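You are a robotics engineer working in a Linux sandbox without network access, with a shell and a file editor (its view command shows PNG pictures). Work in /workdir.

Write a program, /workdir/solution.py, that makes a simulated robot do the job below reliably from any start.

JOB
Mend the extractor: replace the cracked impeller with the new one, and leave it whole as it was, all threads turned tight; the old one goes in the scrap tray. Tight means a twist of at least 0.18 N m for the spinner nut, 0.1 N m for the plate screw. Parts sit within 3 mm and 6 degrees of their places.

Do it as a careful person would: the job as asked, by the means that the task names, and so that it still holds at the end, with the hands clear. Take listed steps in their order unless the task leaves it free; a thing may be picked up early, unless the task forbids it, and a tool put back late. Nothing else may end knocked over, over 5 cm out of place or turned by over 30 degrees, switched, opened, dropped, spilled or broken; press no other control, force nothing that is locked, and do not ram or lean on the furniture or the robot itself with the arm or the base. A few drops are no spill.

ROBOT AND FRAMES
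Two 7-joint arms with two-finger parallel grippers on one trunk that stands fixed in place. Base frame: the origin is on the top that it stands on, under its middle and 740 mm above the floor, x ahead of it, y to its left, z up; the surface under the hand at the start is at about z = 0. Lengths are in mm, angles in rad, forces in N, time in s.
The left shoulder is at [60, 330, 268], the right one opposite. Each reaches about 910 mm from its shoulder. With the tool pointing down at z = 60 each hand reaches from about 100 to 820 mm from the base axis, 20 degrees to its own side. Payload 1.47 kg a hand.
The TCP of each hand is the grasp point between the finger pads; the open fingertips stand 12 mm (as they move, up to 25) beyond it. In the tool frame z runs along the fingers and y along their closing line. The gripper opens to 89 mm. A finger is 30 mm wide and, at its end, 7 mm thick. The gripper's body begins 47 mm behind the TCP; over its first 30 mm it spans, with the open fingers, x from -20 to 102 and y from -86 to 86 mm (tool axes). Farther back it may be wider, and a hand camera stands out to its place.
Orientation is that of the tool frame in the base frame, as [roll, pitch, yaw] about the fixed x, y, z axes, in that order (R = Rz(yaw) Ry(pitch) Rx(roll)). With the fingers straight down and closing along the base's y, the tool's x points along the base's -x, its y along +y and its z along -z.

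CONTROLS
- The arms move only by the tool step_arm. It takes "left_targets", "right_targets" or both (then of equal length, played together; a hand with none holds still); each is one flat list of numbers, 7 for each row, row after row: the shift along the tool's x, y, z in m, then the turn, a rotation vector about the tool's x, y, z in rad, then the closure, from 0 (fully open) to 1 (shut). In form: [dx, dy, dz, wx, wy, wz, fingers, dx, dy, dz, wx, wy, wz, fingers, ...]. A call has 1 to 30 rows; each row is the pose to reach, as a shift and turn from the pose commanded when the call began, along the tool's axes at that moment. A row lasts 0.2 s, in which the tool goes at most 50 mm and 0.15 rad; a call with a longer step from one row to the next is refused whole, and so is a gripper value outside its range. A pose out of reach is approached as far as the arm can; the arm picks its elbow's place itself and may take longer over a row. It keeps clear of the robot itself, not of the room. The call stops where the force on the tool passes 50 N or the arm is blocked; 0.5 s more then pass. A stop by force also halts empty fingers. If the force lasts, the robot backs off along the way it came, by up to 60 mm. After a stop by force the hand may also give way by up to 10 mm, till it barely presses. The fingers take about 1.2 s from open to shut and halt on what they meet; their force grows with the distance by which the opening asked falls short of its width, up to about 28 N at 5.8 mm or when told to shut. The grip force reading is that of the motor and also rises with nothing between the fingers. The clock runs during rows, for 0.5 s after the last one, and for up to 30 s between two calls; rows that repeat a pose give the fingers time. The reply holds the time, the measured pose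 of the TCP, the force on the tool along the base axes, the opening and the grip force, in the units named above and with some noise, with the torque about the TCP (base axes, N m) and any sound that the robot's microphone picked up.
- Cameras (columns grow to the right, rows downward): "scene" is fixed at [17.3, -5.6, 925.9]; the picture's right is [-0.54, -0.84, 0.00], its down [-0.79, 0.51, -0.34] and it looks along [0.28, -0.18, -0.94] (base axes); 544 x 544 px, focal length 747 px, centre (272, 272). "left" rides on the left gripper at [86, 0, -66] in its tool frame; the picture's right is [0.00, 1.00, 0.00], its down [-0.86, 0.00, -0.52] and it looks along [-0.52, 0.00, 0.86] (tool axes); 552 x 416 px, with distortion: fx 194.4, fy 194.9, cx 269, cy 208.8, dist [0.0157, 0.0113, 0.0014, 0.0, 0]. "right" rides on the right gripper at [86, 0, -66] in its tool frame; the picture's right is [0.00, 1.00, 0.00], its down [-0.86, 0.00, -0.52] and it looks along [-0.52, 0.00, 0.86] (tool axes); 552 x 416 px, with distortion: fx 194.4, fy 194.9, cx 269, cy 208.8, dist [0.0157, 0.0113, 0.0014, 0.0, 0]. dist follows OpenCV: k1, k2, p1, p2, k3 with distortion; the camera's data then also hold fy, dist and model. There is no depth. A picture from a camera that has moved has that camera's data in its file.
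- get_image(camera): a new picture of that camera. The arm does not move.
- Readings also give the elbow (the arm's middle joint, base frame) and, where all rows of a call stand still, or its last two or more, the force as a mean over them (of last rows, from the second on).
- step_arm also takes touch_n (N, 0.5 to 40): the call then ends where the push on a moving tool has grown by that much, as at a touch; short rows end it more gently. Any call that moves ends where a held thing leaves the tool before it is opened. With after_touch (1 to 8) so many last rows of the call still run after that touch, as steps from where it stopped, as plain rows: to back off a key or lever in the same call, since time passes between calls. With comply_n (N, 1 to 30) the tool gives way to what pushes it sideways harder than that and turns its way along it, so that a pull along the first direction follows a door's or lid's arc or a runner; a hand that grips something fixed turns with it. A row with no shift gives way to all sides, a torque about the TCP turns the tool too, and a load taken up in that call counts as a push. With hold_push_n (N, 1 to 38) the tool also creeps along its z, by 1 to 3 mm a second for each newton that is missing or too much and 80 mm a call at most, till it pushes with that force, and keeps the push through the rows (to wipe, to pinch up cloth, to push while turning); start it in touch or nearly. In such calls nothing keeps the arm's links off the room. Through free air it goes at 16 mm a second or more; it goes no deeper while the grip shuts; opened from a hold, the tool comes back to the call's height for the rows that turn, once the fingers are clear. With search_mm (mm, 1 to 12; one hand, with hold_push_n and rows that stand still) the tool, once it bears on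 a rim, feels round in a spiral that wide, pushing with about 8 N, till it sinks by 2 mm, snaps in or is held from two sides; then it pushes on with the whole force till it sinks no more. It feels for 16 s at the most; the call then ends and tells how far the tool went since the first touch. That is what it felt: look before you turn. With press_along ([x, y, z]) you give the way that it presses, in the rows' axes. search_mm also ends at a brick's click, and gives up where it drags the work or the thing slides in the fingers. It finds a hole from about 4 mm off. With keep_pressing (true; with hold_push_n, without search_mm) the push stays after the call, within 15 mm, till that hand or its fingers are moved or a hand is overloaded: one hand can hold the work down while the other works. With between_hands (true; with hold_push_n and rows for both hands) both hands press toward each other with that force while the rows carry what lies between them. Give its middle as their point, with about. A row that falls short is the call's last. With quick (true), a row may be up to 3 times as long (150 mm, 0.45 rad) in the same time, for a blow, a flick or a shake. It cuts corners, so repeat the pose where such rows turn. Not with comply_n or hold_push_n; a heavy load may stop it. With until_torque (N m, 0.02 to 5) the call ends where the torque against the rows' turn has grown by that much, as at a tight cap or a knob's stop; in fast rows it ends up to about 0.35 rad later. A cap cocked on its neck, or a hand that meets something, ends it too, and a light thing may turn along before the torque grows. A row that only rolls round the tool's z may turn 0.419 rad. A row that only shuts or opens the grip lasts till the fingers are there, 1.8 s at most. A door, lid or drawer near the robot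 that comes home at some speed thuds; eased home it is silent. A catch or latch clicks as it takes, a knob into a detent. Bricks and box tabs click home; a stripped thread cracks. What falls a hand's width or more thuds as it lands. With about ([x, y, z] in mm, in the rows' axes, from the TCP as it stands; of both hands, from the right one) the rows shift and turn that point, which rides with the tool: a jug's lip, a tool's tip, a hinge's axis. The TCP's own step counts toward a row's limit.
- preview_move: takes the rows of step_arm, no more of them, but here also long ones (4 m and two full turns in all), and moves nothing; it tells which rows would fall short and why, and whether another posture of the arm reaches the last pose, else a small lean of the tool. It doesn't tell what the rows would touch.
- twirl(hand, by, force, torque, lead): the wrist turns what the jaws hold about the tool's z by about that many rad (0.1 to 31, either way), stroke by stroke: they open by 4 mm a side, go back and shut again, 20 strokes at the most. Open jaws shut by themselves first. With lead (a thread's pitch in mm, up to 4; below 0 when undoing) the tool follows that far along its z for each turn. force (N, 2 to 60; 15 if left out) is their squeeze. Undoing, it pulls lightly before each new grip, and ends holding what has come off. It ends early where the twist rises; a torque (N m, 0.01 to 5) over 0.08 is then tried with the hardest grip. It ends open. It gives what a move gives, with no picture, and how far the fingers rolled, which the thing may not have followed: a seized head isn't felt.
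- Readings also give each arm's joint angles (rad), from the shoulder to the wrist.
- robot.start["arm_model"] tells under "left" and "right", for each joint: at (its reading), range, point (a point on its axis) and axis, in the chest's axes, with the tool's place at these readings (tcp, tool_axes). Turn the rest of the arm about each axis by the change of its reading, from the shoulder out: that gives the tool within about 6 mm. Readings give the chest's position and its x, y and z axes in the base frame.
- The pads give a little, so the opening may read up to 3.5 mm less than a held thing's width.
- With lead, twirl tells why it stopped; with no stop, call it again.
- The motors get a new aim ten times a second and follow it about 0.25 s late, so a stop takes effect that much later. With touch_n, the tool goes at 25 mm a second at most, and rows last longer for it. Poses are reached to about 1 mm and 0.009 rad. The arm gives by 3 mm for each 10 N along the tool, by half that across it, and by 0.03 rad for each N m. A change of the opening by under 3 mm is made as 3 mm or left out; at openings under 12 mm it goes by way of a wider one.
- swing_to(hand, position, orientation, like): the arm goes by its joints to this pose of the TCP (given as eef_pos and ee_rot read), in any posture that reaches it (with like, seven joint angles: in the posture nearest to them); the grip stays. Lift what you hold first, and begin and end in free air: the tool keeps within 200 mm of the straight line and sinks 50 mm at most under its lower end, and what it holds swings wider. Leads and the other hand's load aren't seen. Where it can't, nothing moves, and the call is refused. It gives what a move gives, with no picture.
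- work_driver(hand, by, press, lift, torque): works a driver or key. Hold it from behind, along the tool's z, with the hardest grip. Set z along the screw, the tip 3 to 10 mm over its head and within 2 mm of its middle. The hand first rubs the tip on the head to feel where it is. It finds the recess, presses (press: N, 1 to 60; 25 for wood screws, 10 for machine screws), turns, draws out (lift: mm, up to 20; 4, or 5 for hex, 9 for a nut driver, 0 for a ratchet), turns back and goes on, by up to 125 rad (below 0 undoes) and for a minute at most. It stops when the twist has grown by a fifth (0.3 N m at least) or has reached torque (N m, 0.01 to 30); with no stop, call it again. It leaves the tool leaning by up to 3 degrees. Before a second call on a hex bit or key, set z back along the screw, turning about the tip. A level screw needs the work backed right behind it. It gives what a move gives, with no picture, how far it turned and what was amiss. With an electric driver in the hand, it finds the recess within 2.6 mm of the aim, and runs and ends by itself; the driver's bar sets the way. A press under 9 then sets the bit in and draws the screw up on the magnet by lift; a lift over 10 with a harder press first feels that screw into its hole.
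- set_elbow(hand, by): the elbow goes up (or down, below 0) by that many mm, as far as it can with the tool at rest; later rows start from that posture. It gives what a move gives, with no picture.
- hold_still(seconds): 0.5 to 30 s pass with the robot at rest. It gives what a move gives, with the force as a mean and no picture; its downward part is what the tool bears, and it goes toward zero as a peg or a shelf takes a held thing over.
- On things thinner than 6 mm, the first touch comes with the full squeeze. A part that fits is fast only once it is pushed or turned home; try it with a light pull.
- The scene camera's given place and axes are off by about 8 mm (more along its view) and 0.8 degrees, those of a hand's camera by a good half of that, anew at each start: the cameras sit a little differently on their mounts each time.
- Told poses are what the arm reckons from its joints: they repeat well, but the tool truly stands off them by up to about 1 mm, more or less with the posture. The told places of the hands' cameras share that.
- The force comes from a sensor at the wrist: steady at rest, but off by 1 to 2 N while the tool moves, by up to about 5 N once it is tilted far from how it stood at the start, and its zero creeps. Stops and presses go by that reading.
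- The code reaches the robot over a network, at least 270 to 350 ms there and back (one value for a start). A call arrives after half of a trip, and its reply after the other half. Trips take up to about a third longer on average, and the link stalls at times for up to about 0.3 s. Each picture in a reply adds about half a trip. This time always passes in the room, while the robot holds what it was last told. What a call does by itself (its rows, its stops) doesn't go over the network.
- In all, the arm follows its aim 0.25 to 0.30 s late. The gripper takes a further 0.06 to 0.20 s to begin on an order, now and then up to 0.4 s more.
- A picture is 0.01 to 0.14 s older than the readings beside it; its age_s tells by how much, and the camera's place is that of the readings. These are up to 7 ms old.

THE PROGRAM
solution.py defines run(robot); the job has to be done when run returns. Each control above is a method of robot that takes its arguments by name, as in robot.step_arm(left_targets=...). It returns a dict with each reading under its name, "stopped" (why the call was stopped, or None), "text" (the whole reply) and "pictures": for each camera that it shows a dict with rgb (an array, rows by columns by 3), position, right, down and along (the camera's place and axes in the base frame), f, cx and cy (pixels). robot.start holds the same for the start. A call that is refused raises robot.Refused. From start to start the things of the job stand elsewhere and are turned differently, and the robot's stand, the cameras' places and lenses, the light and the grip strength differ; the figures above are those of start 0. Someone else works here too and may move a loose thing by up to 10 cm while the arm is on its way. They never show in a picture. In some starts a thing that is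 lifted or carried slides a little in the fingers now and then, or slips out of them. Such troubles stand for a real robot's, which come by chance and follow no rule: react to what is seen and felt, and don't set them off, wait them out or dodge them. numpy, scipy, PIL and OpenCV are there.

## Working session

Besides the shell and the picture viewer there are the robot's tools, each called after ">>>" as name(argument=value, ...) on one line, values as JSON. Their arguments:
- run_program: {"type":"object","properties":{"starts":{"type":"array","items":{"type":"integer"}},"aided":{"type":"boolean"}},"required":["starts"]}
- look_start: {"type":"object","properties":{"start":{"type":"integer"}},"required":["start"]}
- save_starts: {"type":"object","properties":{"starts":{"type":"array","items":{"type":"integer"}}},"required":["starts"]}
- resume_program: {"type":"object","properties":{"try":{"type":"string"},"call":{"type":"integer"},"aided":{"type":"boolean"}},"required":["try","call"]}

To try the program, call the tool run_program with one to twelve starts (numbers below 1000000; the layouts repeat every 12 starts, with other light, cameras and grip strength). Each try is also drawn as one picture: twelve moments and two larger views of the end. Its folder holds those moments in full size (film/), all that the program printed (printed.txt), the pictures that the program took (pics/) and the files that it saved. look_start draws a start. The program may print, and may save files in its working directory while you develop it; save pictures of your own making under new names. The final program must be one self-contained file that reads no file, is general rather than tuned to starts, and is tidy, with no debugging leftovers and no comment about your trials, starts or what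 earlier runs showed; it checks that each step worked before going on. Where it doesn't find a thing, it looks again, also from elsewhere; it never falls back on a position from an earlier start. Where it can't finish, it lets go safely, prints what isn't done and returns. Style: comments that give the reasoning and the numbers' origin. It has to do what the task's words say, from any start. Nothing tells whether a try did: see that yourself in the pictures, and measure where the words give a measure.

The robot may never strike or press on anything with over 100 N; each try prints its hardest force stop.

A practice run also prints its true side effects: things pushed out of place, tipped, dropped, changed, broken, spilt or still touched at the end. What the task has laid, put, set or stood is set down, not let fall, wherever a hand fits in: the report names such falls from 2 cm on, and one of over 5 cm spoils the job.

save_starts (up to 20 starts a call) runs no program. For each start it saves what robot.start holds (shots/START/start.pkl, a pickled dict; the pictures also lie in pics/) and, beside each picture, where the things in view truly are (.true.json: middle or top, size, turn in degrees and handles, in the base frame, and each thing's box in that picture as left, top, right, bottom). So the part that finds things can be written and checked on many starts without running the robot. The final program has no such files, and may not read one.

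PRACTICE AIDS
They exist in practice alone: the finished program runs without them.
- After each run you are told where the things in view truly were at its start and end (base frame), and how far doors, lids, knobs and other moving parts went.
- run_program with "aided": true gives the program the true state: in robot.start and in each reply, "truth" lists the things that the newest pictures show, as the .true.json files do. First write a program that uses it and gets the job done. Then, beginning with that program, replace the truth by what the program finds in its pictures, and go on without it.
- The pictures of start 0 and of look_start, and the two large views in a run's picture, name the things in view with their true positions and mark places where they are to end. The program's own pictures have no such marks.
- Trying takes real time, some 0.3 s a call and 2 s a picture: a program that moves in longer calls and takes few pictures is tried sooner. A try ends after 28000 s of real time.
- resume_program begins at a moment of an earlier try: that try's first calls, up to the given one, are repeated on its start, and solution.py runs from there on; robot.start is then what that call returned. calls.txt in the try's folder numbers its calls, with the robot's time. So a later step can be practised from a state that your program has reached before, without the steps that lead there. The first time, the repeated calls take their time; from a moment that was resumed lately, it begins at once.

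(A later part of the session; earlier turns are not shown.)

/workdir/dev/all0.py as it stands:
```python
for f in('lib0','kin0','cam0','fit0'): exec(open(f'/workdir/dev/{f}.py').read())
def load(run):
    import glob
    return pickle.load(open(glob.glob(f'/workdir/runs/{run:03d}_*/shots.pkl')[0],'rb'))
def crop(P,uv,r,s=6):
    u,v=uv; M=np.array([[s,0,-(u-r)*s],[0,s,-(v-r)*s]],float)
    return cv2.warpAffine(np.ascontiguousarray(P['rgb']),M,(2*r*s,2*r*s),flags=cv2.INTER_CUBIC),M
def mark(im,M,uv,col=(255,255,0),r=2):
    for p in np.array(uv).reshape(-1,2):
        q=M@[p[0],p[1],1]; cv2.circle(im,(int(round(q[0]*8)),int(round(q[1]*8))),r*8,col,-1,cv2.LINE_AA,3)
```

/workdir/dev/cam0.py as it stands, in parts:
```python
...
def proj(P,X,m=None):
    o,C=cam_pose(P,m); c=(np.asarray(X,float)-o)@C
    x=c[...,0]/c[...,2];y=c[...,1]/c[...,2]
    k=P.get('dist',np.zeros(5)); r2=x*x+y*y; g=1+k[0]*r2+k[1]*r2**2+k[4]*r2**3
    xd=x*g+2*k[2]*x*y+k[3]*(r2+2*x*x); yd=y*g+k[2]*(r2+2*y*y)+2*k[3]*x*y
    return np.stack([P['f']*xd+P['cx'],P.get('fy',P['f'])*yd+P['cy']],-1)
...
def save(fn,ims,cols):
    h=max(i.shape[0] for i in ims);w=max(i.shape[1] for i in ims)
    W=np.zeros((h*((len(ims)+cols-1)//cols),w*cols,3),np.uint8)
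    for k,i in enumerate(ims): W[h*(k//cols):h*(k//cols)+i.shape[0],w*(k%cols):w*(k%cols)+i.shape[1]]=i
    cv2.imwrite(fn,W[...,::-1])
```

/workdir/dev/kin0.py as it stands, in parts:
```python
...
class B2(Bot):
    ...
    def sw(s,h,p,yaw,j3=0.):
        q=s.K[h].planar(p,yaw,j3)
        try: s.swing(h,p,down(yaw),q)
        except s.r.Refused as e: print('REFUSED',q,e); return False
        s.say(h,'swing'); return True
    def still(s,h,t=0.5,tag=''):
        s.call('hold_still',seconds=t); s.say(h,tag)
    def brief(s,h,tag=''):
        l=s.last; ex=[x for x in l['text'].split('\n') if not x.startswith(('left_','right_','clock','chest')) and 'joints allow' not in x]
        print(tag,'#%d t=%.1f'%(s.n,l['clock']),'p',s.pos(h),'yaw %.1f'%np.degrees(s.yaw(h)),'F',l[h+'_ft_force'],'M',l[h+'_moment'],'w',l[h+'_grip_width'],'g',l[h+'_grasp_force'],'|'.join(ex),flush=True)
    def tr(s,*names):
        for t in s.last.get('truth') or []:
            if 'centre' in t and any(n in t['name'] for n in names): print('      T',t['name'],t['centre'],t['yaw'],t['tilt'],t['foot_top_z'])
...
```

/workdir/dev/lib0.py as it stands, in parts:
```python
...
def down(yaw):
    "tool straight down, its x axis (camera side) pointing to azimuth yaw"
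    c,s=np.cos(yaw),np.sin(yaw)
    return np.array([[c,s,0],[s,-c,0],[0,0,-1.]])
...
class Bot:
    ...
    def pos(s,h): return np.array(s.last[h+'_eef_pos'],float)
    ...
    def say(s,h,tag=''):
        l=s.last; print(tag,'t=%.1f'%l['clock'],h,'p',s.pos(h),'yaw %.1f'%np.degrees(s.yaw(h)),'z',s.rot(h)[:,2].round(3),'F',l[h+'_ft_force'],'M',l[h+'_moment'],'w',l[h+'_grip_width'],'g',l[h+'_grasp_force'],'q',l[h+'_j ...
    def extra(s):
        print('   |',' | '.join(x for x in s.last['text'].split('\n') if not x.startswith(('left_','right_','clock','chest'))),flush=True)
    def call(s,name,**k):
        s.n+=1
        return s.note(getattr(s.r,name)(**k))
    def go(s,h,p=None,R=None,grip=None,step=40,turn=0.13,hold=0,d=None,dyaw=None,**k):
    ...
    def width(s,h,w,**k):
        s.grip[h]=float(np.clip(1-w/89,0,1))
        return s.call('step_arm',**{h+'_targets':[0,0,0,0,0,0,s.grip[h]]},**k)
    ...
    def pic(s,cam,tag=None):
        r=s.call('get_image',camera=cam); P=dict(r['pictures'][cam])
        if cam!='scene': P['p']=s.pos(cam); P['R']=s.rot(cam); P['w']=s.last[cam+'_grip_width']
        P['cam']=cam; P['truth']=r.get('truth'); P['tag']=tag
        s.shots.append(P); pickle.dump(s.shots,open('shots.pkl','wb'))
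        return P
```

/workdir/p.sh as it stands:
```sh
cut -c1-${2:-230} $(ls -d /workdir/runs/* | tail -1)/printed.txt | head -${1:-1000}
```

View /workdir/v1.png

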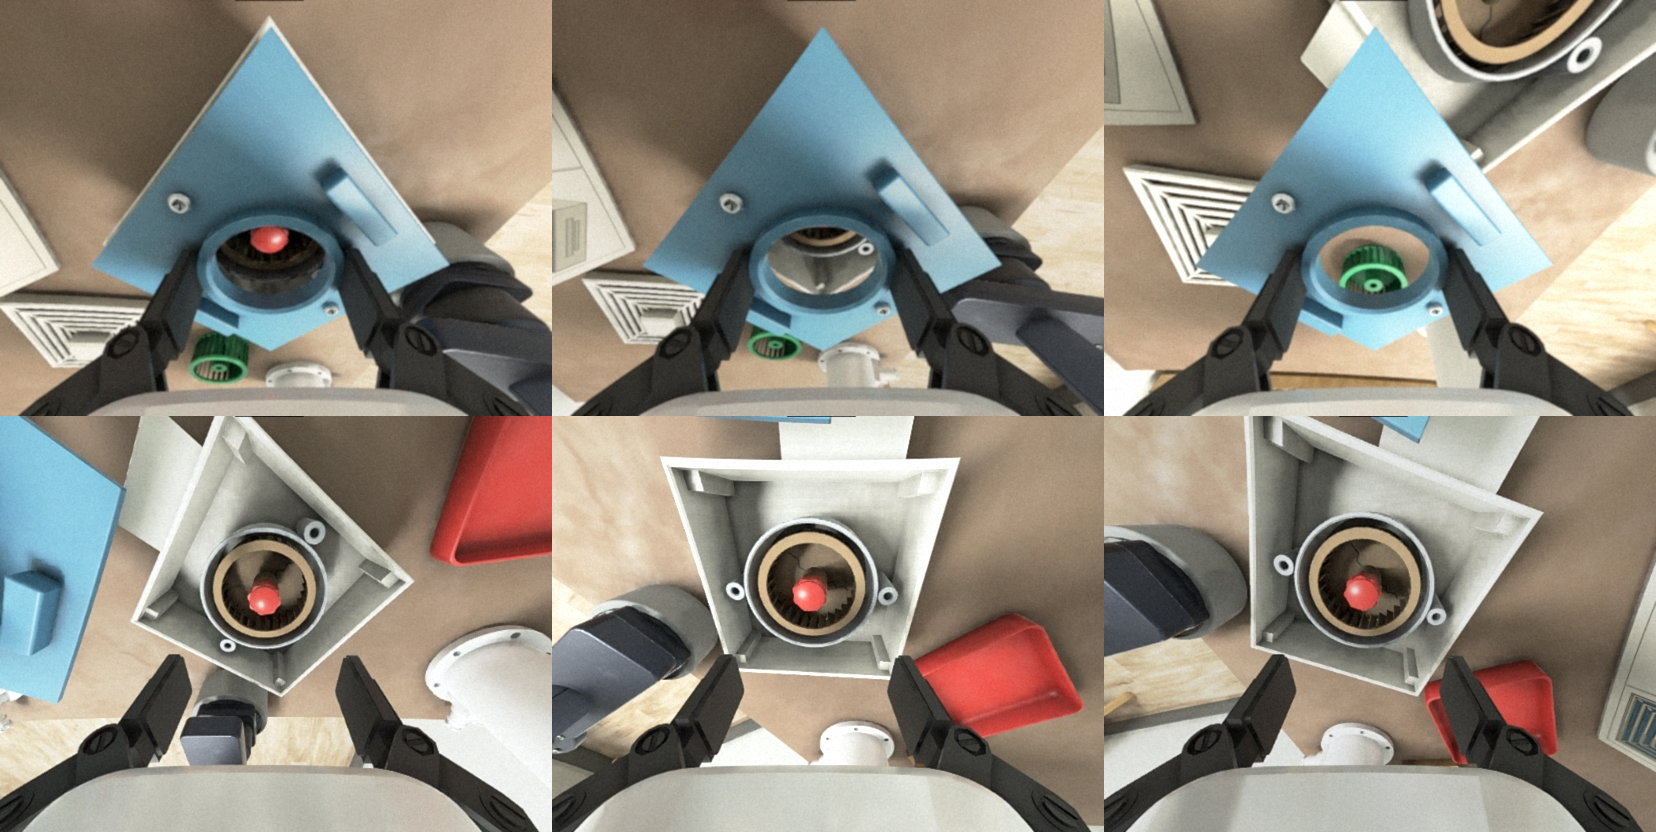

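View /workdir/runs/018_start6/film.png

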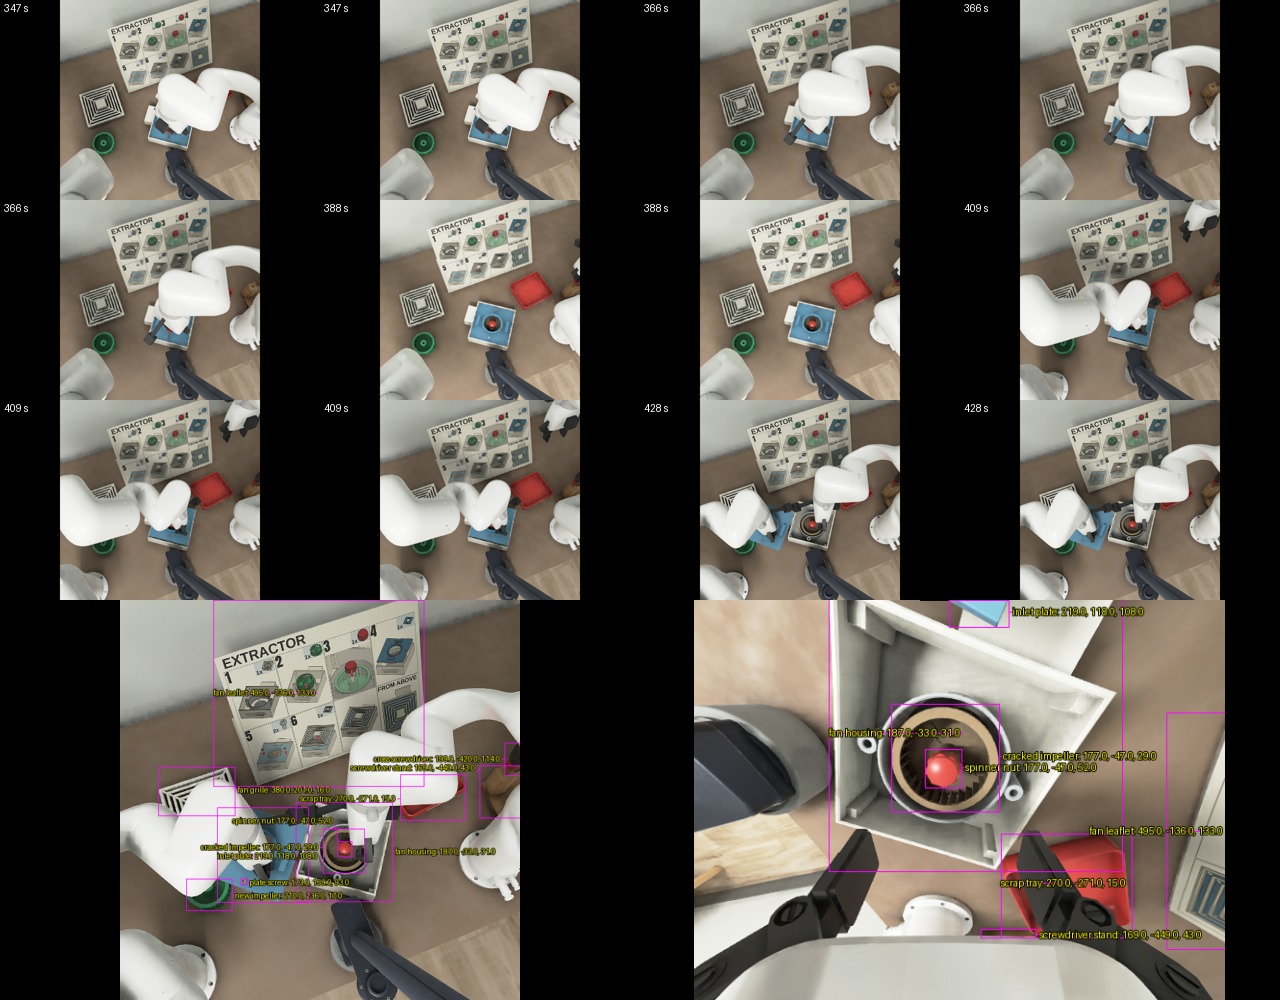

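```bash
cd /workdir; cat > dev/e12.py <<'E'
def run(robot):
    b=B2(robot); R='right'; L='left'; b.grip[L]=1.
    b.still(R); b.say(L)
    b.go(L,[370,230,130],down(np.radians(-50)),step=20); b.say(L)
    c=np.array([177,-47.3])
    b.sw(R,[*c,190],np.radians(60)); b.width(R,45)
    b.go(R,[*c,110],down(np.radians(60))); b.pic(R)
    b.go(R,[*c,72],down(np.radians(60)),step=4,touch_n=5); b.brief(R)
    b.width(R,0); b.still(R); b.pic(R); b.tr('nut','cracked','hous')
    for sg in (1,-1):
      for k in range(3):
        b.go(R,dyaw=sg*.15,until_torque=.5,hold=2); b.brief(R,'dyaw%d'%sg); b.pic(R); b.tr('nut','cracked','hous')
        if b.last['stopped']: break
    for k in range(3):
        b.go(R,dyaw=-.15,until_torque=.5,hold=2); b.brief(R,'dyaw-'); b.pic(R); b.tr('nut','cracked','hous')
E
cat dev/lib0.py dev/kin0.py dev/e12.py > solution.py
```

```text
(no output)
```

>>> resume_program(try="018_start6", call=239, aided=true)

```text
start 6: the program ran to its end; ended at 451 s after 28 calls; force stops 0; side effects: xf nut is still touched; xf plate is still touched; picture: runs/019_start6/film.png
truly, at the start (base frame, mm): fan housing middle [185.0, -31.0, 31.0], turned -36.0 degrees; new impeller middle [210.0, 236.0, 17.0], turned -102.0 degrees; inlet plate middle [175.0, -45.0, 59.0], turned -36.0 degrees; plate screw middle [225.0, -81.0, 51.0], turned -36.0 degrees; fan grille middle [175.0, -45.0, 73.0], turned -36.0 degrees; cracked impeller middle [175.0, -45.0, 29.0], turned -36.0 degrees; scrap tray top [270.0, -271.0, 4.0], turned -83.0 degrees; cross screwdriver middle [198.0, -421.0, 114.0], turned -98.0 degrees; fan leaflet middle [495.0, -136.0, 133.0], turned -89.0 degrees; scrap tray middle [270.0, -271.0, 15.0], turned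 -83.0 degrees; screwdriver stand middle [170.0, -449.0, 43.0], turned -93.0 degrees
truly, at the end (base frame, mm): fan housing middle [193.0, -40.0, 31.0], turned -67.0 degrees; new impeller middle [210.0, 236.0, 17.0], turned -102.0 degrees; inlet plate middle [369.0, 231.0, 117.0], turned -4.0 degrees; spinner nut middle [177.0, -47.0, 52.0], turned -69.0 degrees; plate screw middle [309.0, 236.0, 108.0], turned -20.0 degrees; plate screw middle [431.0, 226.0, 109.0], turned -142.0 degrees; fan grille middle [380.0, 201.0, 16.0], turned 0.0 degrees; cracked impeller middle [177.0, -47.0, 29.0], turned -67.0 degrees; scrap tray top [270.0, -271.0, 4.0], turned -83.0 degrees; scrap tray middle [270.0, -271.0, 15.0], turned -83.0 degrees; fan leaflet middle [495.0, -136.0, 133.0], turned -89.0 degrees; screwdriver stand middle [169.0, -449.0, 43.0], turned -93.0 degrees
2.0]
      T spinner nut [177.0, -47.0, 52.0] -36.0 0 [42.0, 62.0]
      T cracked impeller [177.0, -47.0, 29.0] -36.0 0 [12.0, 46.0]
dyaw1 #13 t=437.1 p [177.4 -46.6  71.4] yaw 77.0 F [0.1, 0.1, 0.3] M [-0.06, 0.0, -0.08] w 27.2 g 27.3 
      T fan housing [187.0, -34.0, 31.0] -36.0 0 [0.0, 62.0]
      T spinner nut [177.0, -48.0, 52.0] -27.0 0 [42.0, 62.0]
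      T cracked impeller [177.0, -48.0, 29.0] -36.0 0 [12.0, 46.0]
dyaw1 #15 t=438.9 p [177.4 -46.6  71.4] yaw 85.4 F [-0.5, 0.0, 0.7] M [0.01, 0.06, 0.04] w 27.2 g 27.9 
      T fan housing [187.0, -34.0, 31.0] -36.0 0 [0.0, 62.0]
      T spinner nut [177.0, -48.0, 52.0] -19.0 0 [42.0, 62.0]
      T cracked impeller [177.0, -48.0, 29.0] -36.0 0 [12.0, 46.0]
dyaw-1 #17 t=440.7 p [177.4 -46.6  71.3] yaw 77.2 F [0.7, -0.3, 0.3] M [-0.06, -0.15, -0.08] w 27.2 g 28.0 
      T fan housing [187.0, -34.0, 31.0] -36.0 0 [0.0, 62.0]
      T spinner nut [177.0, -48.0, 52.0] -27.0 0 [42.0, 62.0]
      T cracked impeller [177.0, -48.0, 29.0] -36.0 0 [12.0, 46.0]
dyaw-1 #19 t=442.6 p [177.4 -46.6  71.3] yaw 68.8 F [0.1, -0.1, 0.4] M [-0.12, -0.24, 0.12] w 27.2 g 28.3 
      T fan housing [187.0, -34.0, 31.0] -36.0 0 [0.0, 62.0]
      T spinner nut [177.0, -48.0, 52.0] -36.0 0 [42.0, 62.0]
      T cracked impeller [177.0, -48.0, 29.0] -36.0 0 [12.0, 46.0]
dyaw-1 #21 t=444.4 p [177.4 -46.6  71.3] yaw 60.2 F [0.6, -0.3, 0.3] M [0.02, -0.17, 0.04] w 27.2 g 27.9 
      T fan housing [189.0, -35.0, 31.0] -43.0 0 [0.0, 62.0]
      T spinner nut [177.0, -47.0, 52.0] -44.0 0 [42.0, 62.0]
      T cracked impeller [177.0, -47.0, 29.0] -43.0 0 [12.0, 46.0]
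dyaw- #23 t=447.1 p [177.1 -46.3  71.3] yaw 51.3 F [0.4, 0.5, 0.1] M [0.19, 0.06, -0.09] w 27.2 g 27.8 
      T fan housing [190.0, -36.0, 31.0] -51.0 0 [0.0, 62.0]
      T spinner nut [177.0, -47.0, 52.0] -52.0 0 [42.0, 62.0]
      T cracked impeller [177.0, -47.0, 29.0] -51.0 0 [12.0, 46.0]
dyaw- #25 t=448.9 p [176.7 -46.5  71.3] yaw 42.9 F [-0.8, -1.2, 1.4] M [-0.01, -0.06, 0.09] w 27.2 g 27.9 
      T fan housing [191.0, -38.0, 31.0] -59.0 0 [0.0, 62.0]
      T spinner nut [176.0, -47.0, 52.0] -61.0 0 [42.0, 62.0]
      T cracked impeller [176.0, -47.0, 29.0] -59.0 0 [12.0, 46.0]
dyaw- #27 t=450.7 p [177.2 -46.4  71.3] yaw 34.4 F [0.1, -0.2, 0.7] M [0.02, -0.07, -0.02] w 27.2 g 27.9 
      T fan housing [193.0, -40.0, 31.0] -67.0 0 [0.0, 62.0]
      T spinner nut [177.0, -47.0, 52.0] -69.0 0 [42.0, 62.0]
      T cracked impeller [177.0, -47.0, 29.0] -67.0 0 [12.0, 46.0]
```

```bash
cd /workdir; ./p.sh 70 250
```

```text
 t=419.5 right p [ 350.3 -350.1  279.6] yaw -0.1 z [-0. -0. -1.] F [-0.1, -0.1, 0.1] M [0.02, -0.03, -0.01] w 60.0 g 0.0 q [-0.066, -0.653, 0.0, 2.463, -0.003, 1.33, -0.065] stop None
 t=419.5 left p [229.9 109.7 129.4] yaw -81.1 z [-0. -0. -1.] F [0.6, 0.1, -1.2] M [-0.05, 0.1, -0.01] w 82.0 g 27.1 q [1.079, -0.545, -0.176, 2.836, -0.12, 0.848, -0.408] stop None
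 t=422.3 left p [369.5 231.3 130.4] yaw -49.5 z [ 0.   -0.01 -1.  ] F [0.7, 0.2, -1.3] M [-0.05, 0.11, -0.02] w 82.0 g 27.6 q [0.721, -0.38, -0.424, 2.691, -0.209, 0.806, -0.396] stop None
swing t=424.7 right p [176.7 -46.9 189.9] yaw 59.9 z [-0. -0. -1.] F [-0.1, -0.1, 0.1] M [0.03, -0.02, 0.0] w 60.0 g 0.0 q [1.15, -0.529, 0.028, 2.642, 0.016, 1.031, 0.122] stop None
 #7 t=430.5 p [177.6 -46.6  71.6] yaw 60.0 F [0.2, -0.2, 0.2] M [0.04, 0.02, 0.0] w 45.2 g 0.0 
 t=433.4 right p [177.4 -46.8  71.4] yaw 60.1 z [ 0.  0. -1.] F [0.5, -0.5, 0.3] M [-0.01, -0.07, -0.06] w 27.5 g 28.0 q [1.131, -0.244, 0.052, 2.819, 0.019, 0.564, 0.117] stop None
      T fan housing [187.0, -33.0, 31.0] -36.0 0 [0.0, 62.0]
      T spinner nut [177.0, -47.0, 52.0] -36.0 0 [42.0, 62.0]
      T cracked impeller [177.0, -47.0, 29.0] -36.0 0 [12.0, 46.0]
dyaw1 #11 t=435.2 p [177.6 -46.5  71.4] yaw 68.3 F [-0.2, 0.4, 0.2] M [0.05, -0.11, -0.25] w 27.2 g 28.1 
      T fan housing [187.0, -33.0, 31.0] -36.0 0 [0.0, 62.0]
      T spinner nut [177.0, -47.0, 52.0] -36.0 0 [42.0, 62.0]
      T cracked impeller [177.0, -47.0, 29.0] -36.0 0 [12.0, 46.0]
dyaw1 #13 t=437.1 p [177.4 -46.6  71.4] yaw 77.0 F [0.1, 0.1, 0.3] M [-0.06, 0.0, -0.08] w 27.2 g 27.3 
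      T fan housing [187.0, -34.0, 31.0] -36.0 0 [0.0, 62.0]
      T spinner nut [177.0, -48.0, 52.0] -27.0 0 [42.0, 62.0]
      T cracked impeller [177.0, -48.0, 29.0] -36.0 0 [12.0, 46.0]
dyaw1 #15 t=438.9 p [177.4 -46.6  71.4] yaw 85.4 F [-0.5, 0.0, 0.7] M [0.01, 0.06, 0.04] w 27.2 g 27.9 
      T fan housing [187.0, -34.0, 31.0] -36.0 0 [0.0, 62.0]
      T spinner nut [177.0, -48.0, 52.0] -19.0 0 [42.0, 62.0]
      T cracked impeller [177.0, -48.0, 29.0] -36.0 0 [12.0, 46.0]
dyaw-1 #17 t=440.7 p [177.4 -46.6  71.3] yaw 77.2 F [0.7, -0.3, 0.3] M [-0.06, -0.15, -0.08] w 27.2 g 28.0 
      T fan housing [187.0, -34.0, 31.0] -36.0 0 [0.0, 62.0]
      T spinner nut [177.0, -48.0, 52.0] -27.0 0 [42.0, 62.0]
      T cracked impeller [177.0, -48.0, 29.0] -36.0 0 [12.0, 46.0]
dyaw-1 #19 t=442.6 p [177.4 -46.6  71.3] yaw 68.8 F [0.1, -0.1, 0.4] M [-0.12, -0.24, 0.12] w 27.2 g 28.3 
      T fan housing [187.0, -34.0, 31.0] -36.0 0 [0.0, 62.0]
      T spinner nut [177.0, -48.0, 52.0] -36.0 0 [42.0, 62.0]
      T cracked impeller [177.0, -48.0, 29.0] -36.0 0 [12.0, 46.0]
dyaw-1 #21 t=444.4 p [177.4 -46.6  71.3] yaw 60.2 F [0.6, -0.3, 0.3] M [0.02, -0.17, 0.04] w 27.2 g 27.9 
      T fan housing [189.0, -35.0, 31.0] -43.0 0 [0.0, 62.0]
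      T spinner nut [177.0, -47.0, 52.0] -44.0 0 [42.0, 62.0]
      T cracked impeller [177.0, -47.0, 29.0] -43.0 0 [12.0, 46.0]
dyaw- #23 t=447.1 p [177.1 -46.3  71.3] yaw 51.3 F [0.4, 0.5, 0.1] M [0.19, 0.06, -0.09] w 27.2 g 27.8 
      T fan housing [190.0, -36.0, 31.0] -51.0 0 [0.0, 62.0]
      T spinner nut [177.0, -47.0, 52.0] -52.0 0 [42.0, 62.0]
      T cracked impeller [177.0, -47.0, 29.0] -51.0 0 [12.0, 46.0]
dyaw- #25 t=448.9 p [176.7 -46.5  71.3] yaw 42.9 F [-0.8, -1.2, 1.4] M [-0.01, -0.06, 0.09] w 27.2 g 27.9 
      T fan housing [191.0, -38.0, 31.0] -59.0 0 [0.0, 62.0]
      T spinner nut [176.0, -47.0, 52.0] -61.0 0 [42.0, 62.0]
      T cracked impeller [176.0, -47.0, 29.0] -59.0 0 [12.0, 46.0]
dyaw- #27 t=450.7 p [177.2 -46.4  71.3] yaw 34.4 F [0.1, -0.2, 0.7] M [0.02, -0.07, -0.02] w 27.2 g 27.9 
      T fan housing [193.0, -40.0, 31.0] -67.0 0 [0.0, 62.0]
      T spinner nut [177.0, -47.0, 52.0] -69.0 0 [42.0, 62.0]
      T cracked impeller [177.0, -47.0, 29.0] -67.0 0 [12.0, 46.0]
```

```bash
cd /workdir; tail -1 runs/019*/calls.txt; cat > dev/e13.py <<'E'
def run(robot):
    b=B2(robot); R='right'; L='left'; b.grip[L]=1.; b.grip[R]=1.
    for k in range(4): b.call('hold_still',seconds=.5 if k<3 else 2); b.brief(R)
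    b.extra()
    b.go(R,dyaw=.5,hold=2); b.brief(R); b.pic(R); b.tr('nut','cracked','hous')
    for k in range(4):
        t=time.time()
        b.call('twirl',hand=R,by=-2*np.pi,force=15,lead=-1.5); b.brief(R,'twirl rt %.0f'%(time.time()-t)); b.pic(R); b.tr('nut','cracked','hous')
        if 'off' in b.last['text']: break
E
cat dev/lib0.py dev/kin0.py dev/e13.py > solution.py
```

```text
267 451.0 s get_image
```

>>> resume_program(try="019_start6", call=267, aided=true)

```text
start 6: the program ran to its end; ended at 596 s after 14 calls; force stops 0; side effects: xf plate is still touched; picture: runs/020_start6/film.png
truly, at the start (base frame, mm): fan housing middle [185.0, -31.0, 31.0], turned -36.0 degrees; new impeller middle [210.0, 236.0, 17.0], turned -102.0 degrees; inlet plate middle [175.0, -45.0, 59.0], turned -36.0 degrees; plate screw middle [225.0, -81.0, 51.0], turned -36.0 degrees; fan grille middle [175.0, -45.0, 73.0], turned -36.0 degrees; cracked impeller middle [175.0, -45.0, 29.0], turned -36.0 degrees; scrap tray top [270.0, -271.0, 4.0], turned -83.0 degrees; cross screwdriver middle [198.0, -421.0, 114.0], turned -98.0 degrees; fan leaflet middle [495.0, -136.0, 133.0], turned -89.0 degrees; scrap tray middle [270.0, -271.0, 15.0], turned -83.0 degrees; screwdriver stand middle [170.0, -449.0, 43.0], turned -93.0 degrees
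truly, at the end (base frame, mm): fan housing middle [189.0, -36.0, 31.0], turned -42.0 degrees; new impeller middle [210.0, 236.0, 17.0], turned -102.0 degrees; inlet plate middle [369.0, 231.0, 117.0], turned -4.0 degrees; spinner nut middle [177.0, -48.0, 57.0], turned -42.0 degrees; plate screw middle [309.0, 236.0, 108.0], turned -20.0 degrees; plate screw middle [431.0, 226.0, 109.0], turned -141.0 degrees; fan grille middle [380.0, 201.0, 16.0], turned 0.0 degrees; cracked impeller middle [177.0, -48.0, 29.0], turned -42.0 degrees; scrap tray middle [270.0, -271.0, 15.0], turned -83.0 degrees; fan leaflet middle [495.0, -136.0, 133.0], turned -89.0 degrees; cross screwdriver middle [198.0, -421.0, 114.0], turned -79.0 degrees; screwdriver stand middle [169.0, -449.0, 43.0], turned -93.0 degrees
 #1 t=452.4 p [177.2 -46.3  70.9] yaw 34.3 F [0.6, 1.1, 0.1] M [0.16, -0.02, -0.05] w 27.2 g 27.8 
 #2 t=453.8 p [177.2 -46.3  70.9] yaw 34.3 F [0.2, -0.1, 0.8] M [0.13, 0.02, 0.05] w 27.2 g 27.9 
 #3 t=455.1 p [177.3 -46.4  70.9] yaw 34.3 F [0.4, 0.3, 0.1] M [0.09, 0.0, 0.0] w 27.2 g 27.8 
 #4 t=457.8 p [177.3 -46.4  70.9] yaw 34.3 F [0.1, -0.3, 1.5] M [-0.2, -0.11, 0.02] w 27.2 g 27.6 
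   | 
 #5 t=459.4 p [177.3 -46.6  70.9] yaw 62.6 F [0.0, -0.7, 0.6] M [0.04, -0.03, -0.13] w 26.8 g 28.2 
      T fan housing [189.0, -35.0, 31.0] -43.0 0 [0.0, 62.0]
      T spinner nut [177.0, -48.0, 52.0] -42.0 0 [42.0, 62.0]
      T cracked impeller [177.0, -48.0, 29.0] -43.0 0 [12.0, 46.0]
twirl rt 81 #7 t=492.5 p [176.8 -48.3  72.2] yaw -117.5 F [0.0, -0.1, 0.4] M [0.01, 0.0, 0.0] w 41.2 g 0.1 fingers rolled: -6.283|strokes: 4
      T fan housing [189.0, -35.0, 31.0] -42.0 0 [0.0, 62.0]
      T spinner nut [177.0, -48.0, 53.0] -42.0 0 [43.0, 63.0]
      T cracked impeller [177.0, -48.0, 29.0] -42.0 0 [12.0, 46.0]
twirl rt 73 #9 t=526.5 p [176.9 -49.4  73.3] yaw -117.3 F [-0.1, 0.1, 0.2] M [-0.02, -0.02, -0.01] w 41.2 g 0.0 fingers rolled: -6.283|strokes: 3
      T fan housing [189.0, -36.0, 31.0] -42.0 0 [0.0, 62.0]
      T spinner nut [177.0, -49.0, 54.0] -42.0 0 [44.0, 64.0]
      T cracked impeller [177.0, -49.0, 29.0] -42.0 0 [12.0, 46.0]
twirl rt 70 #11 t=560.8 p [176.9 -49.2  73.9] yaw -117.1 F [0.5, -0.2, 0.5] M [0.03, 0.06, -0.01] w 41.2 g 0.0 fingers rolled: -6.283|strokes: 3
      T fan housing [188.0, -36.0, 31.0] -42.0 0 [0.0, 62.0]
      T spinner nut [177.0, -49.0, 56.0] -42.0 0 [46.0, 66.0]
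      T cracked impeller [177.0, -49.0, 29.0] -42.0 0 [12.0, 46.0]
twirl rt 69 #13 t=595.2 p [177.2 -48.3  74.9] yaw -117.0 F [0.4, -0.3, 0.3] M [0.03, 0.04, 0.0] w 41.2 g 0.2 fingers rolled: -6.283|strokes: 3
      T fan housing [189.0, -36.0, 31.0] -42.0 0 [0.0, 62.0]
      T spinner nut [177.0, -48.0, 57.0] -42.0 0 [47.0, 67.0]
      T cracked impeller [177.0, -48.0, 29.0] -42.0 0 [12.0, 46.0]
```

```bash
cd /workdir; ./p.sh 70 450
```

```text
 #1 t=452.4 p [177.2 -46.3  70.9] yaw 34.3 F [0.6, 1.1, 0.1] M [0.16, -0.02, -0.05] w 27.2 g 27.8 
 #2 t=453.8 p [177.2 -46.3  70.9] yaw 34.3 F [0.2, -0.1, 0.8] M [0.13, 0.02, 0.05] w 27.2 g 27.9 
 #3 t=455.1 p [177.3 -46.4  70.9] yaw 34.3 F [0.4, 0.3, 0.1] M [0.09, 0.0, 0.0] w 27.2 g 27.8 
 #4 t=457.8 p [177.3 -46.4  70.9] yaw 34.3 F [0.1, -0.3, 1.5] M [-0.2, -0.11, 0.02] w 27.2 g 27.6 
   | 
 #5 t=459.4 p [177.3 -46.6  70.9] yaw 62.6 F [0.0, -0.7, 0.6] M [0.04, -0.03, -0.13] w 26.8 g 28.2 
      T fan housing [189.0, -35.0, 31.0] -43.0 0 [0.0, 62.0]
      T spinner nut [177.0, -48.0, 52.0] -42.0 0 [42.0, 62.0]
      T cracked impeller [177.0, -48.0, 29.0] -43.0 0 [12.0, 46.0]
twirl rt 81 #7 t=492.5 p [176.8 -48.3  72.2] yaw -117.5 F [0.0, -0.1, 0.4] M [0.01, 0.0, 0.0] w 41.2 g 0.1 fingers rolled: -6.283|strokes: 4
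      T fan housing [189.0, -35.0, 31.0] -42.0 0 [0.0, 62.0]
      T spinner nut [177.0, -48.0, 53.0] -42.0 0 [43.0, 63.0]
      T cracked impeller [177.0, -48.0, 29.0] -42.0 0 [12.0, 46.0]
twirl rt 73 #9 t=526.5 p [176.9 -49.4  73.3] yaw -117.3 F [-0.1, 0.1, 0.2] M [-0.02, -0.02, -0.01] w 41.2 g 0.0 fingers rolled: -6.283|strokes: 3
      T fan housing [189.0, -36.0, 31.0] -42.0 0 [0.0, 62.0]
      T spinner nut [177.0, -49.0, 54.0] -42.0 0 [44.0, 64.0]
      T cracked impeller [177.0, -49.0, 29.0] -42.0 0 [12.0, 46.0]
twirl rt 70 #11 t=560.8 p [176.9 -49.2  73.9] yaw -117.1 F [0.5, -0.2, 0.5] M [0.03, 0.06, -0.01] w 41.2 g 0.0 fingers rolled: -6.283|strokes: 3
      T fan housing [188.0, -36.0, 31.0] -42.0 0 [0.0, 62.0]
      T spinner nut [177.0, -49.0, 56.0] -42.0 0 [46.0, 66.0]
      T cracked impeller [177.0, -49.0, 29.0] -42.0 0 [12.0, 46.0]
twirl rt 69 #13 t=595.2 p [177.2 -48.3  74.9] yaw -117.0 F [0.4, -0.3, 0.3] M [0.03, 0.04, 0.0] w 41.2 g 0.2 fingers rolled: -6.283|strokes: 3
      T fan housing [189.0, -36.0, 31.0] -42.0 0 [0.0, 62.0]
      T spinner nut [177.0, -48.0, 57.0] -42.0 0 [47.0, 67.0]
      T cracked impeller [177.0, -48.0, 29.0] -42.0 0 [12.0, 46.0]
```

```bash
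cd /workdir; tail -1 runs/020*/calls.txt; cat > dev/e14.py <<'E'
def run(robot):
    b=B2(robot); R='right'; L='left'; b.grip[L]=1.; O=1-40/89; b.grip[R]=O
    def rows(lst,tag='',**k):
        out=[]
        for dz,w,g in lst: out+=[0,0,dz/1000,0,0,w,g]
        t=time.time()
        try: b.call('step_arm',right_targets=[float(x) for x in out],**k)
        except robot.Refused as e: print('REFUSED',e); return False
        b.grip[R]=lst[-1][2]
        b.brief(R,tag+' rt %.1f'%(time.time()-t)); return True
    b.still(R); b.pic('scene'); b.tr('driver')
    c=np.array([177,-48.]); b.go(R,d=[0,0,40]); b.sw(R,[*c,130],np.radians(-65)); b.go(R,[*c,75],down(np.radians(-65)),step=10); b.say(R)
    A=np.radians(225); n=10; a=A/n
    for k in range(10):
        if not rows([(0,0,1)]+[(-.08*i,-a*i,1) for i in range(1,n+1)]+[(-.8,-A,1)],'turn'):
            rows([(0,0,1),(-.8,0,1)]+[(-.8,-a*i,1) for i in range(1,n+1)]+[(-.8,-A,1)],'turn')
        z=b.pos(R)[2]
        rows([(-1,0,1),(-2,0,1),(-2,0,1),(-2,0,1)],'pull'); b.pic(R); b.tr('nut','hous','driver')
        if b.last['right_ft_force'][2]>-2: break
        rows([(2,0,1),(2,0,O)]+[(2,a*i,O) for i in range(1,n+1)],'back')
    b.go(R,d=[0,0,20],step=2); b.brief(R); b.pic(R); b.tr('nut','hous')
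    b.go(R,d=[0,0,30],step=10); b.brief(R); b.pic(R); b.tr('nut','hous')
    b.go(R,[330,-110,110],down(0.5)); b.brief(R)
    b.go(R,[330,-110,50]); b.go(R,[330,-110,20],step=3,touch_n=3);  b.brief(R)
    b.width(R,45); b.go(R,d=[0,0,80]); b.pic(R); b.tr('nut')
    for k,y in enumerate((0,60,120)):
        y=np.radians(y)
        p=np.array([*c,110])-20*np.array([np.cos(y),np.sin(y),0])
        b.go(R,p,down(y),grip=0.); b.pic(R)
    b.pic('scene'); b.tr('driver','nut','imp','hous')
E
cat dev/lib0.py dev/kin0.py dev/e14.py > solution.py
```

```text
281 595.5 s get_image
```

>>> resume_program(try="020_start6", call=281, aided=true)

```text
start 6: the program ran to its end; ended at 669 s after 37 calls; force stops 0; side effects: xf plate is still touched; picture: runs/021_start6/film.png
truly, at the start (base frame, mm): fan housing middle [185.0, -31.0, 31.0], turned -36.0 degrees; new impeller middle [210.0, 236.0, 17.0], turned -102.0 degrees; inlet plate middle [175.0, -45.0, 59.0], turned -36.0 degrees; plate screw middle [225.0, -81.0, 51.0], turned -36.0 degrees; fan grille middle [175.0, -45.0, 73.0], turned -36.0 degrees; cracked impeller middle [175.0, -45.0, 29.0], turned -36.0 degrees; scrap tray top [270.0, -271.0, 4.0], turned -83.0 degrees; cross screwdriver middle [198.0, -421.0, 114.0], turned -98.0 degrees; fan leaflet middle [495.0, -136.0, 133.0], turned -89.0 degrees; scrap tray middle [270.0, -271.0, 15.0], turned -83.0 degrees; screwdriver stand middle [170.0, -449.0, 43.0], turned -93.0 degrees
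truly, at the end (base frame, mm): fan housing middle [188.0, -35.0, 31.0], turned -42.0 degrees; new impeller middle [210.0, 236.0, 17.0], turned -102.0 degrees; inlet plate middle [369.0, 231.0, 117.0], turned -4.0 degrees; plate screw middle [309.0, 236.0, 108.0], turned -20.0 degrees; plate screw middle [431.0, 226.0, 109.0], turned -141.0 degrees; fan grille middle [380.0, 201.0, 16.0], turned 0.0 degrees; cracked impeller middle [177.0, -48.0, 29.0], turned -42.0 degrees; scrap tray top [270.0, -271.0, 4.0], turned -83.0 degrees; scrap tray middle [270.0, -271.0, 15.0], turned -83.0 degrees; fan leaflet middle [495.0, -136.0, 133.0], turned -89.0 degrees; cross screwdriver middle [198.0, -421.0, 114.0], turned -79.0 degrees; screwdriver stand middle [169.0, -449.0, 43.0], turned -93.0 degrees
 114.0] -79.0 87 [11.0, 217.0]
      T screwdriver stand [169.0, -449.0, 43.0] -93.0 0 [0.0, 85.0]
back rt 6.2 #13 t=626.3 p [176.7 -48.4  76.1] yaw -65.2 F [0.2, -0.2, 0.3] M [0.03, 0.02, -0.01] w 39.5 g 0.0 
turn rt 10.5 #14 t=630.9 p [175.9 -47.8  76.8] yaw 160.0 F [-0.5, -2.0, 0.1] M [0.1, 0.03, 0.03] w 27.5 g 27.4 
pull rt 3.7 #15 t=632.5 p [176.  -47.8  77. ] yaw 159.9 F [0.2, -0.3, -6.7] M [0.01, 0.06, 0.0] w 27.5 g 27.5 
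      T fan housing [188.0, -36.0, 31.0] -42.0 0 [0.0, 62.0]
      T spinner nut [176.0, -48.0, 60.0] -88.0 0 [49.0, 70.0]
      T cross screwdriver [198.0, -421.0, 114.0] -79.0 87 [11.0, 217.0]
      T screwdriver stand [169.0, -449.0, 43.0] -93.0 0 [0.0, 85.0]
back rt 6.5 #17 t=637.1 p [176.9 -47.6  76.6] yaw -64.9 F [0.2, -0.1, 0.4] M [0.01, 0.01, 0.0] w 39.5 g 0.2 
turn rt 8.1 #18 t=640.7 p [176.5 -47.7  78.1] yaw 160.1 F [0.2, -0.1, 0.3] M [0.02, 0.02, -0.02] w 27.5 g 28.2 
pull rt 3.3 #19 t=642.3 p [176.5 -48.   79.9] yaw 160.0 F [0.2, 0.1, 0.0] M [-0.02, 0.02, -0.01] w 27.5 g 28.2 
      T fan housing [188.0, -35.0, 31.0] -42.0 0 [0.0, 62.0]
      T spinner nut [176.0, -48.0, 62.0] 136.0 1 [52.0, 73.0]
      T cross screwdriver [198.0, -421.0, 114.0] -79.0 87 [11.0, 217.0]
      T screwdriver stand [169.0, -449.0, 43.0] -93.0 0 [0.0, 85.0]
 #21 t=645.5 p [176.4 -48.  100.1] yaw 160.0 F [0.1, -0.1, 0.2] M [0.01, 0.0, 0.01] w 27.5 g 28.0 
      T fan housing [188.0, -35.0, 31.0] -42.0 0 [0.0, 62.0]
      T spinner nut [176.0, -48.0, 82.0] 136.0 0 [72.0, 93.0]
 #23 t=647.6 p [176.6 -47.5 129.9] yaw 160.0 F [0.2, 0.1, 0.3] M [-0.03, 0.03, -0.01] w 27.5 g 27.8 
      T fan housing [188.0, -35.0, 31.0] -42.0 0 [0.0, 62.0]
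      T spinner nut [177.0, -48.0, 112.0] 136.0 1 [102.0, 122.0]
 #25 t=652.4 p [ 330.6 -110.3  109.9] yaw 28.5 F [0.5, 0.0, 0.0] M [-0.01, 0.07, -0.01] w 27.5 g 27.8 
 #27 t=656.4 p [ 329.9 -109.5   27.4] yaw 28.8 F [0.2, -0.1, 0.5] M [0.01, 0.04, -0.01] w 27.5 g 27.9 stopped in row 10 (right hand): the force on the tool changed by as much as was asked; the commanded pose now lies on the row's line, as far along as the tool got
      T spinner nut [330.0, -110.0, 10.0] 5.0 0 [0.0, 20.0]
      T fan housing [188.0, -35.0, 31.0] -42.0 0 [0.0, 62.0]
      T new impeller [210.0, 236.0, 17.0] -102.0 0 [0.0, 34.0]
      T cracked impeller [177.0, -48.0, 29.0] -42.0 0 [12.0, 46.0]
      T cross screwdriver [198.0, -421.0, 114.0] -79.0 87 [11.0, 217.0]
      T screwdriver stand [169.0, -449.0, 43.0] -93.0 0 [0.0, 85.0]
```

```bash
cd /workdir; ./p.sh 100 200
```

```text
 t=596.9 right p [177.2 -48.3  74.6] yaw -117.0 z [-0.01  0.02 -1.  ] F [0.4, -0.3, 0.2] M [0.02, 0.04, 0.0] w 41.2 g 0.0 q [1.747, -0.323, -0.641, 2.82, -0.318, 0.592, -2.845] stop None
      T cross screwdriver [198.0, -421.0, 114.0] -79.0 87 [11.0, 217.0]
      T screwdriver stand [169.0, -449.0, 43.0] -93.0 0 [0.0, 85.0]
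swing t=605.2 right p [177.3 -48.2 130.2] yaw -65.0 z [ 0. -0. -1.] F [0.3, -0.2, 0.4] M [0.03, 0.04, -0.01] w 41.2 g 0.0 q [1.096, -0.426, 0.086, 2.756, 0.044, 0.808, 2.278] stop None
 t=607.2 right p [176.7 -48.3  74.5] yaw -65.0 z [-0.01  0.   -1.  ] F [0.4, -0.3, 0.4] M [0.06, 0.05, 0.0] w 41.2 g 0.0 q [1.084, -0.26, 0.099, 2.817, 0.056, 0.585, 2.267] stop None
turn rt 8.8 #6 t=611.0 p [176.8 -48.1  75.6] yaw 160.0 F [0.1, -0.2, 0.4] M [0.06, 0.03, 0.02] w 27.5 g 27.6 
pull rt 3.4 #7 t=612.7 p [176.6 -48.7  75.6] yaw 159.9 F [0.0, -0.7, -5.4] M [0.1, 0.0, 0.01] w 27.5 g 27.5 
      T fan housing [188.0, -36.0, 31.0] -42.0 0 [0.0, 62.0]
      T spinner nut [176.0, -49.0, 58.0] -177.0 0 [48.0, 68.0]
      T cross screwdriver [198.0, -421.0, 114.0] -79.0 87 [11.0, 217.0]
      T screwdriver stand [169.0, -449.0, 43.0] -93.0 0 [0.0, 85.0]
back rt 6.0 #9 t=616.7 p [176.7 -47.7  76.1] yaw -65.2 F [0.3, -0.2, 0.5] M [0.03, 0.02, -0.01] w 39.5 g 0.2 
turn rt 8.4 #10 t=620.5 p [176.  -47.8  76.1] yaw 159.8 F [0.2, -0.2, 0.9] M [0.04, -0.01, 0.02] w 27.5 g 28.1 
pull rt 3.2 #11 t=622.1 p [175.8 -48.4  75.9] yaw 159.7 F [0.1, -0.6, -5.3] M [0.07, -0.01, 0.01] w 27.5 g 28.3 
      T fan housing [188.0, -36.0, 31.0] -42.0 0 [0.0, 62.0]
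      T spinner nut [176.0, -49.0, 59.0] 48.0 0 [49.0, 69.0]
      T cross screwdriver [198.0, -421.0, 114.0] -79.0 87 [11.0, 217.0]
      T screwdriver stand [169.0, -449.0, 43.0] -93.0 0 [0.0, 85.0]
back rt 6.2 #13 t=626.3 p [176.7 -48.4  76.1] yaw -65.2 F [0.2, -0.2, 0.3] M [0.03, 0.02, -0.01] w 39.5 g 0.0 
turn rt 10.5 #14 t=630.9 p [175.9 -47.8  76.8] yaw 160.0 F [-0.5, -2.0, 0.1] M [0.1, 0.03, 0.03] w 27.5 g 27.4 
pull rt 3.7 #15 t=632.5 p [176.  -47.8  77. ] yaw 159.9 F [0.2, -0.3, -6.7] M [0.01, 0.06, 0.0] w 27.5 g 27.5 
      T fan housing [188.0, -36.0, 31.0] -42.0 0 [0.0, 62.0]
      T spinner nut [176.0, -48.0, 60.0] -88.0 0 [49.0, 70.0]
      T cross screwdriver [198.0, -421.0, 114.0] -79.0 87 [11.0, 217.0]
      T screwdriver stand [169.0, -449.0, 43.0] -93.0 0 [0.0, 85.0]
back rt 6.5 #17 t=637.1 p [176.9 -47.6  76.6] yaw -64.9 F [0.2, -0.1, 0.4] M [0.01, 0.01, 0.0] w 39.5 g 0.2 
turn rt 8.1 #18 t=640.7 p [176.5 -47.7  78.1] yaw 160.1 F [0.2, -0.1, 0.3] M [0.02, 0.02, -0.02] w 27.5 g 28.2 
pull rt 3.3 #19 t=642.3 p [176.5 -48.   79.9] yaw 160.0 F [0.2, 0.1, 0.0] M [-0.02, 0.02, -0.01] w 27.5 g 28.2 
      T fan housing [188.0, -35.0, 31.0] -42.0 0 [0.0, 62.0]
      T spinner nut [176.0, -48.0, 62.0] 136.0 1 [52.0, 73.0]
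      T cross screwdriver [198.0, -421.0, 114.0] -79.0 87 [11.0, 217.0]
      T screwdriver stand [169.0, -449.0, 43.0] -93.0 0 [0.0, 85.0]
 #21 t=645.5 p [176.4 -48.  100.1] yaw 160.0 F [0.1, -0.1, 0.2] M [0.01, 0.0, 0.01] w 27.5 g 28.0 
      T fan housing [188.0, -35.0, 31.0] -42.0 0 [0.0, 62.0]
      T spinner nut [176.0, -48.0, 82.0] 136.0 0 [72.0, 93.0]
 #23 t=647.6 p [176.6 -47.5 129.9] yaw 160.0 F [0.2, 0.1, 0.3] M [-0.03, 0.03, -0.01] w 27.5 g 27.8 
      T fan housing [188.0, -35.0, 31.0] -42.0 0 [0.0, 62.0]
      T spinner nut [177.0, -48.0, 112.0] 136.0 1 [102.0, 122.0]
 #25 t=652.4 p [ 330.6 -110.3  109.9] yaw 28.5 F [0.5, 0.0, 0.0] M [-0.01, 0.07, -0.01] w 27.5 g 27.8 
 #27 t=656.4 p [ 329.9 -109.5   27.4] yaw 28.8 F [0.2, -0.1, 0.5] M [0.01, 0.04, -0.01] w 27.5 g 27.9 stopped in row 10 (right hand): the force on the tool changed by as much as was asked; the command
      T spinner nut [330.0, -110.0, 10.0] 5.0 0 [0.0, 20.0]
      T fan housing [188.0, -35.0, 31.0] -42.0 0 [0.0, 62.0]
      T new impeller [210.0, 236.0, 17.0] -102.0 0 [0.0, 34.0]
      T cracked impeller [177.0, -48.0, 29.0] -42.0 0 [12.0, 46.0]
      T cross screwdriver [198.0, -421.0, 114.0] -79.0 87 [11.0, 217.0]
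      T screwdriver stand [169.0, -449.0, 43.0] -93.0 0 [0.0, 85.0]
```

```bash
cd /workdir; cat > t.py <<'E'
exec(open('dev/all0.py').read())
for r in(18,19,20):
  for i,P in enumerate(load(r)):
    for t in P['truth']:
        if t['name']=='cross screwdriver': print(r,i,t['centre'],t['yaw'],t['tilt'],t['handles'])
S=load(21); m=np.load('m6r.npy')
ims=[crop(P,proj(P,[177,-48,42],m),100,3)[0] for P in S[-4:-1]]
ims+=[crop(S[-5],proj(S[-5],[330,-110,10],m),50,6)[0]]
P=load(18)[-4]; ims+=[crop(P,proj(P,[210,236,20],np.load('m6l.npy')),40,7)[0]]
ims+=[S[-1]['rgb']]
save('v1.png',ims,3)
E
python3 t.py
```

```text
18 0 [199.0, -421.0, 198.0] -99.0 87 [[200.0, -417.0, 254.0]]
18 1 [199.0, -421.0, 172.0] -99.0 87 [[199.0, -418.0, 229.0]]
18 2 [199.0, -421.0, 114.0] -101.0 87 [[200.0, -418.0, 171.0]]
18 3 [199.0, -420.0, 114.0] -101.0 86 [[200.0, -416.0, 171.0]]
18 4 [199.0, -420.0, 114.0] -101.0 86 [[200.0, -416.0, 171.0]]
18 5 [199.0, -420.0, 114.0] -101.0 86 [[200.0, -416.0, 171.0]]
18 6 [199.0, -420.0, 114.0] -101.0 86 [[200.0, -416.0, 171.0]]
18 7 [199.0, -420.0, 114.0] -101.0 86 [[200.0, -416.0, 171.0]]
18 8 [199.0, -420.0, 114.0] -101.0 86 [[200.0, -416.0, 171.0]]
18 9 [199.0, -420.0, 114.0] -101.0 86 [[200.0, -416.0, 171.0]]
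18 10 [199.0, -420.0, 114.0] -101.0 86 [[200.0, -416.0, 171.0]]
18 11 [199.0, -420.0, 114.0] -101.0 86 [[200.0, -416.0, 171.0]]
19 0 [198.0, -421.0, 114.0] -79.0 87 [[197.0, -418.0, 171.0]]
19 1 [198.0, -421.0, 114.0] -79.0 87 [[197.0, -418.0, 171.0]]
19 2 [198.0, -421.0, 114.0] -79.0 87 [[197.0, -418.0, 171.0]]
19 3 [198.0, -421.0, 114.0] -79.0 87 [[197.0, -418.0, 171.0]]
19 4 [198.0, -421.0, 114.0] -79.0 87 [[197.0, -418.0, 171.0]]
19 5 [198.0, -421.0, 114.0] -79.0 87 [[197.0, -418.0, 171.0]]
19 6 [198.0, -421.0, 114.0] -79.0 87 [[197.0, -418.0, 171.0]]
19 7 [198.0, -421.0, 114.0] -79.0 87 [[197.0, -418.0, 171.0]]
19 8 [198.0, -421.0, 114.0] -79.0 87 [[197.0, -418.0, 171.0]]
19 9 [198.0, -421.0, 114.0] -79.0 87 [[197.0, -418.0, 171.0]]
19 10 [198.0, -421.0, 114.0] -79.0 87 [[197.0, -418.0, 171.0]]
20 0 [198.0, -421.0, 114.0] -79.0 87 [[197.0, -418.0, 171.0]]
20 1 [198.0, -421.0, 114.0] -79.0 87 [[197.0, -418.0, 171.0]]
20 2 [198.0, -421.0, 114.0] -79.0 87 [[197.0, -418.0, 171.0]]
20 3 [198.0, -421.0, 114.0] -79.0 87 [[197.0, -418.0, 171.0]]
20 4 [198.0, -421.0, 114.0] -79.0 87 [[197.0, -418.0, 171.0]]
```

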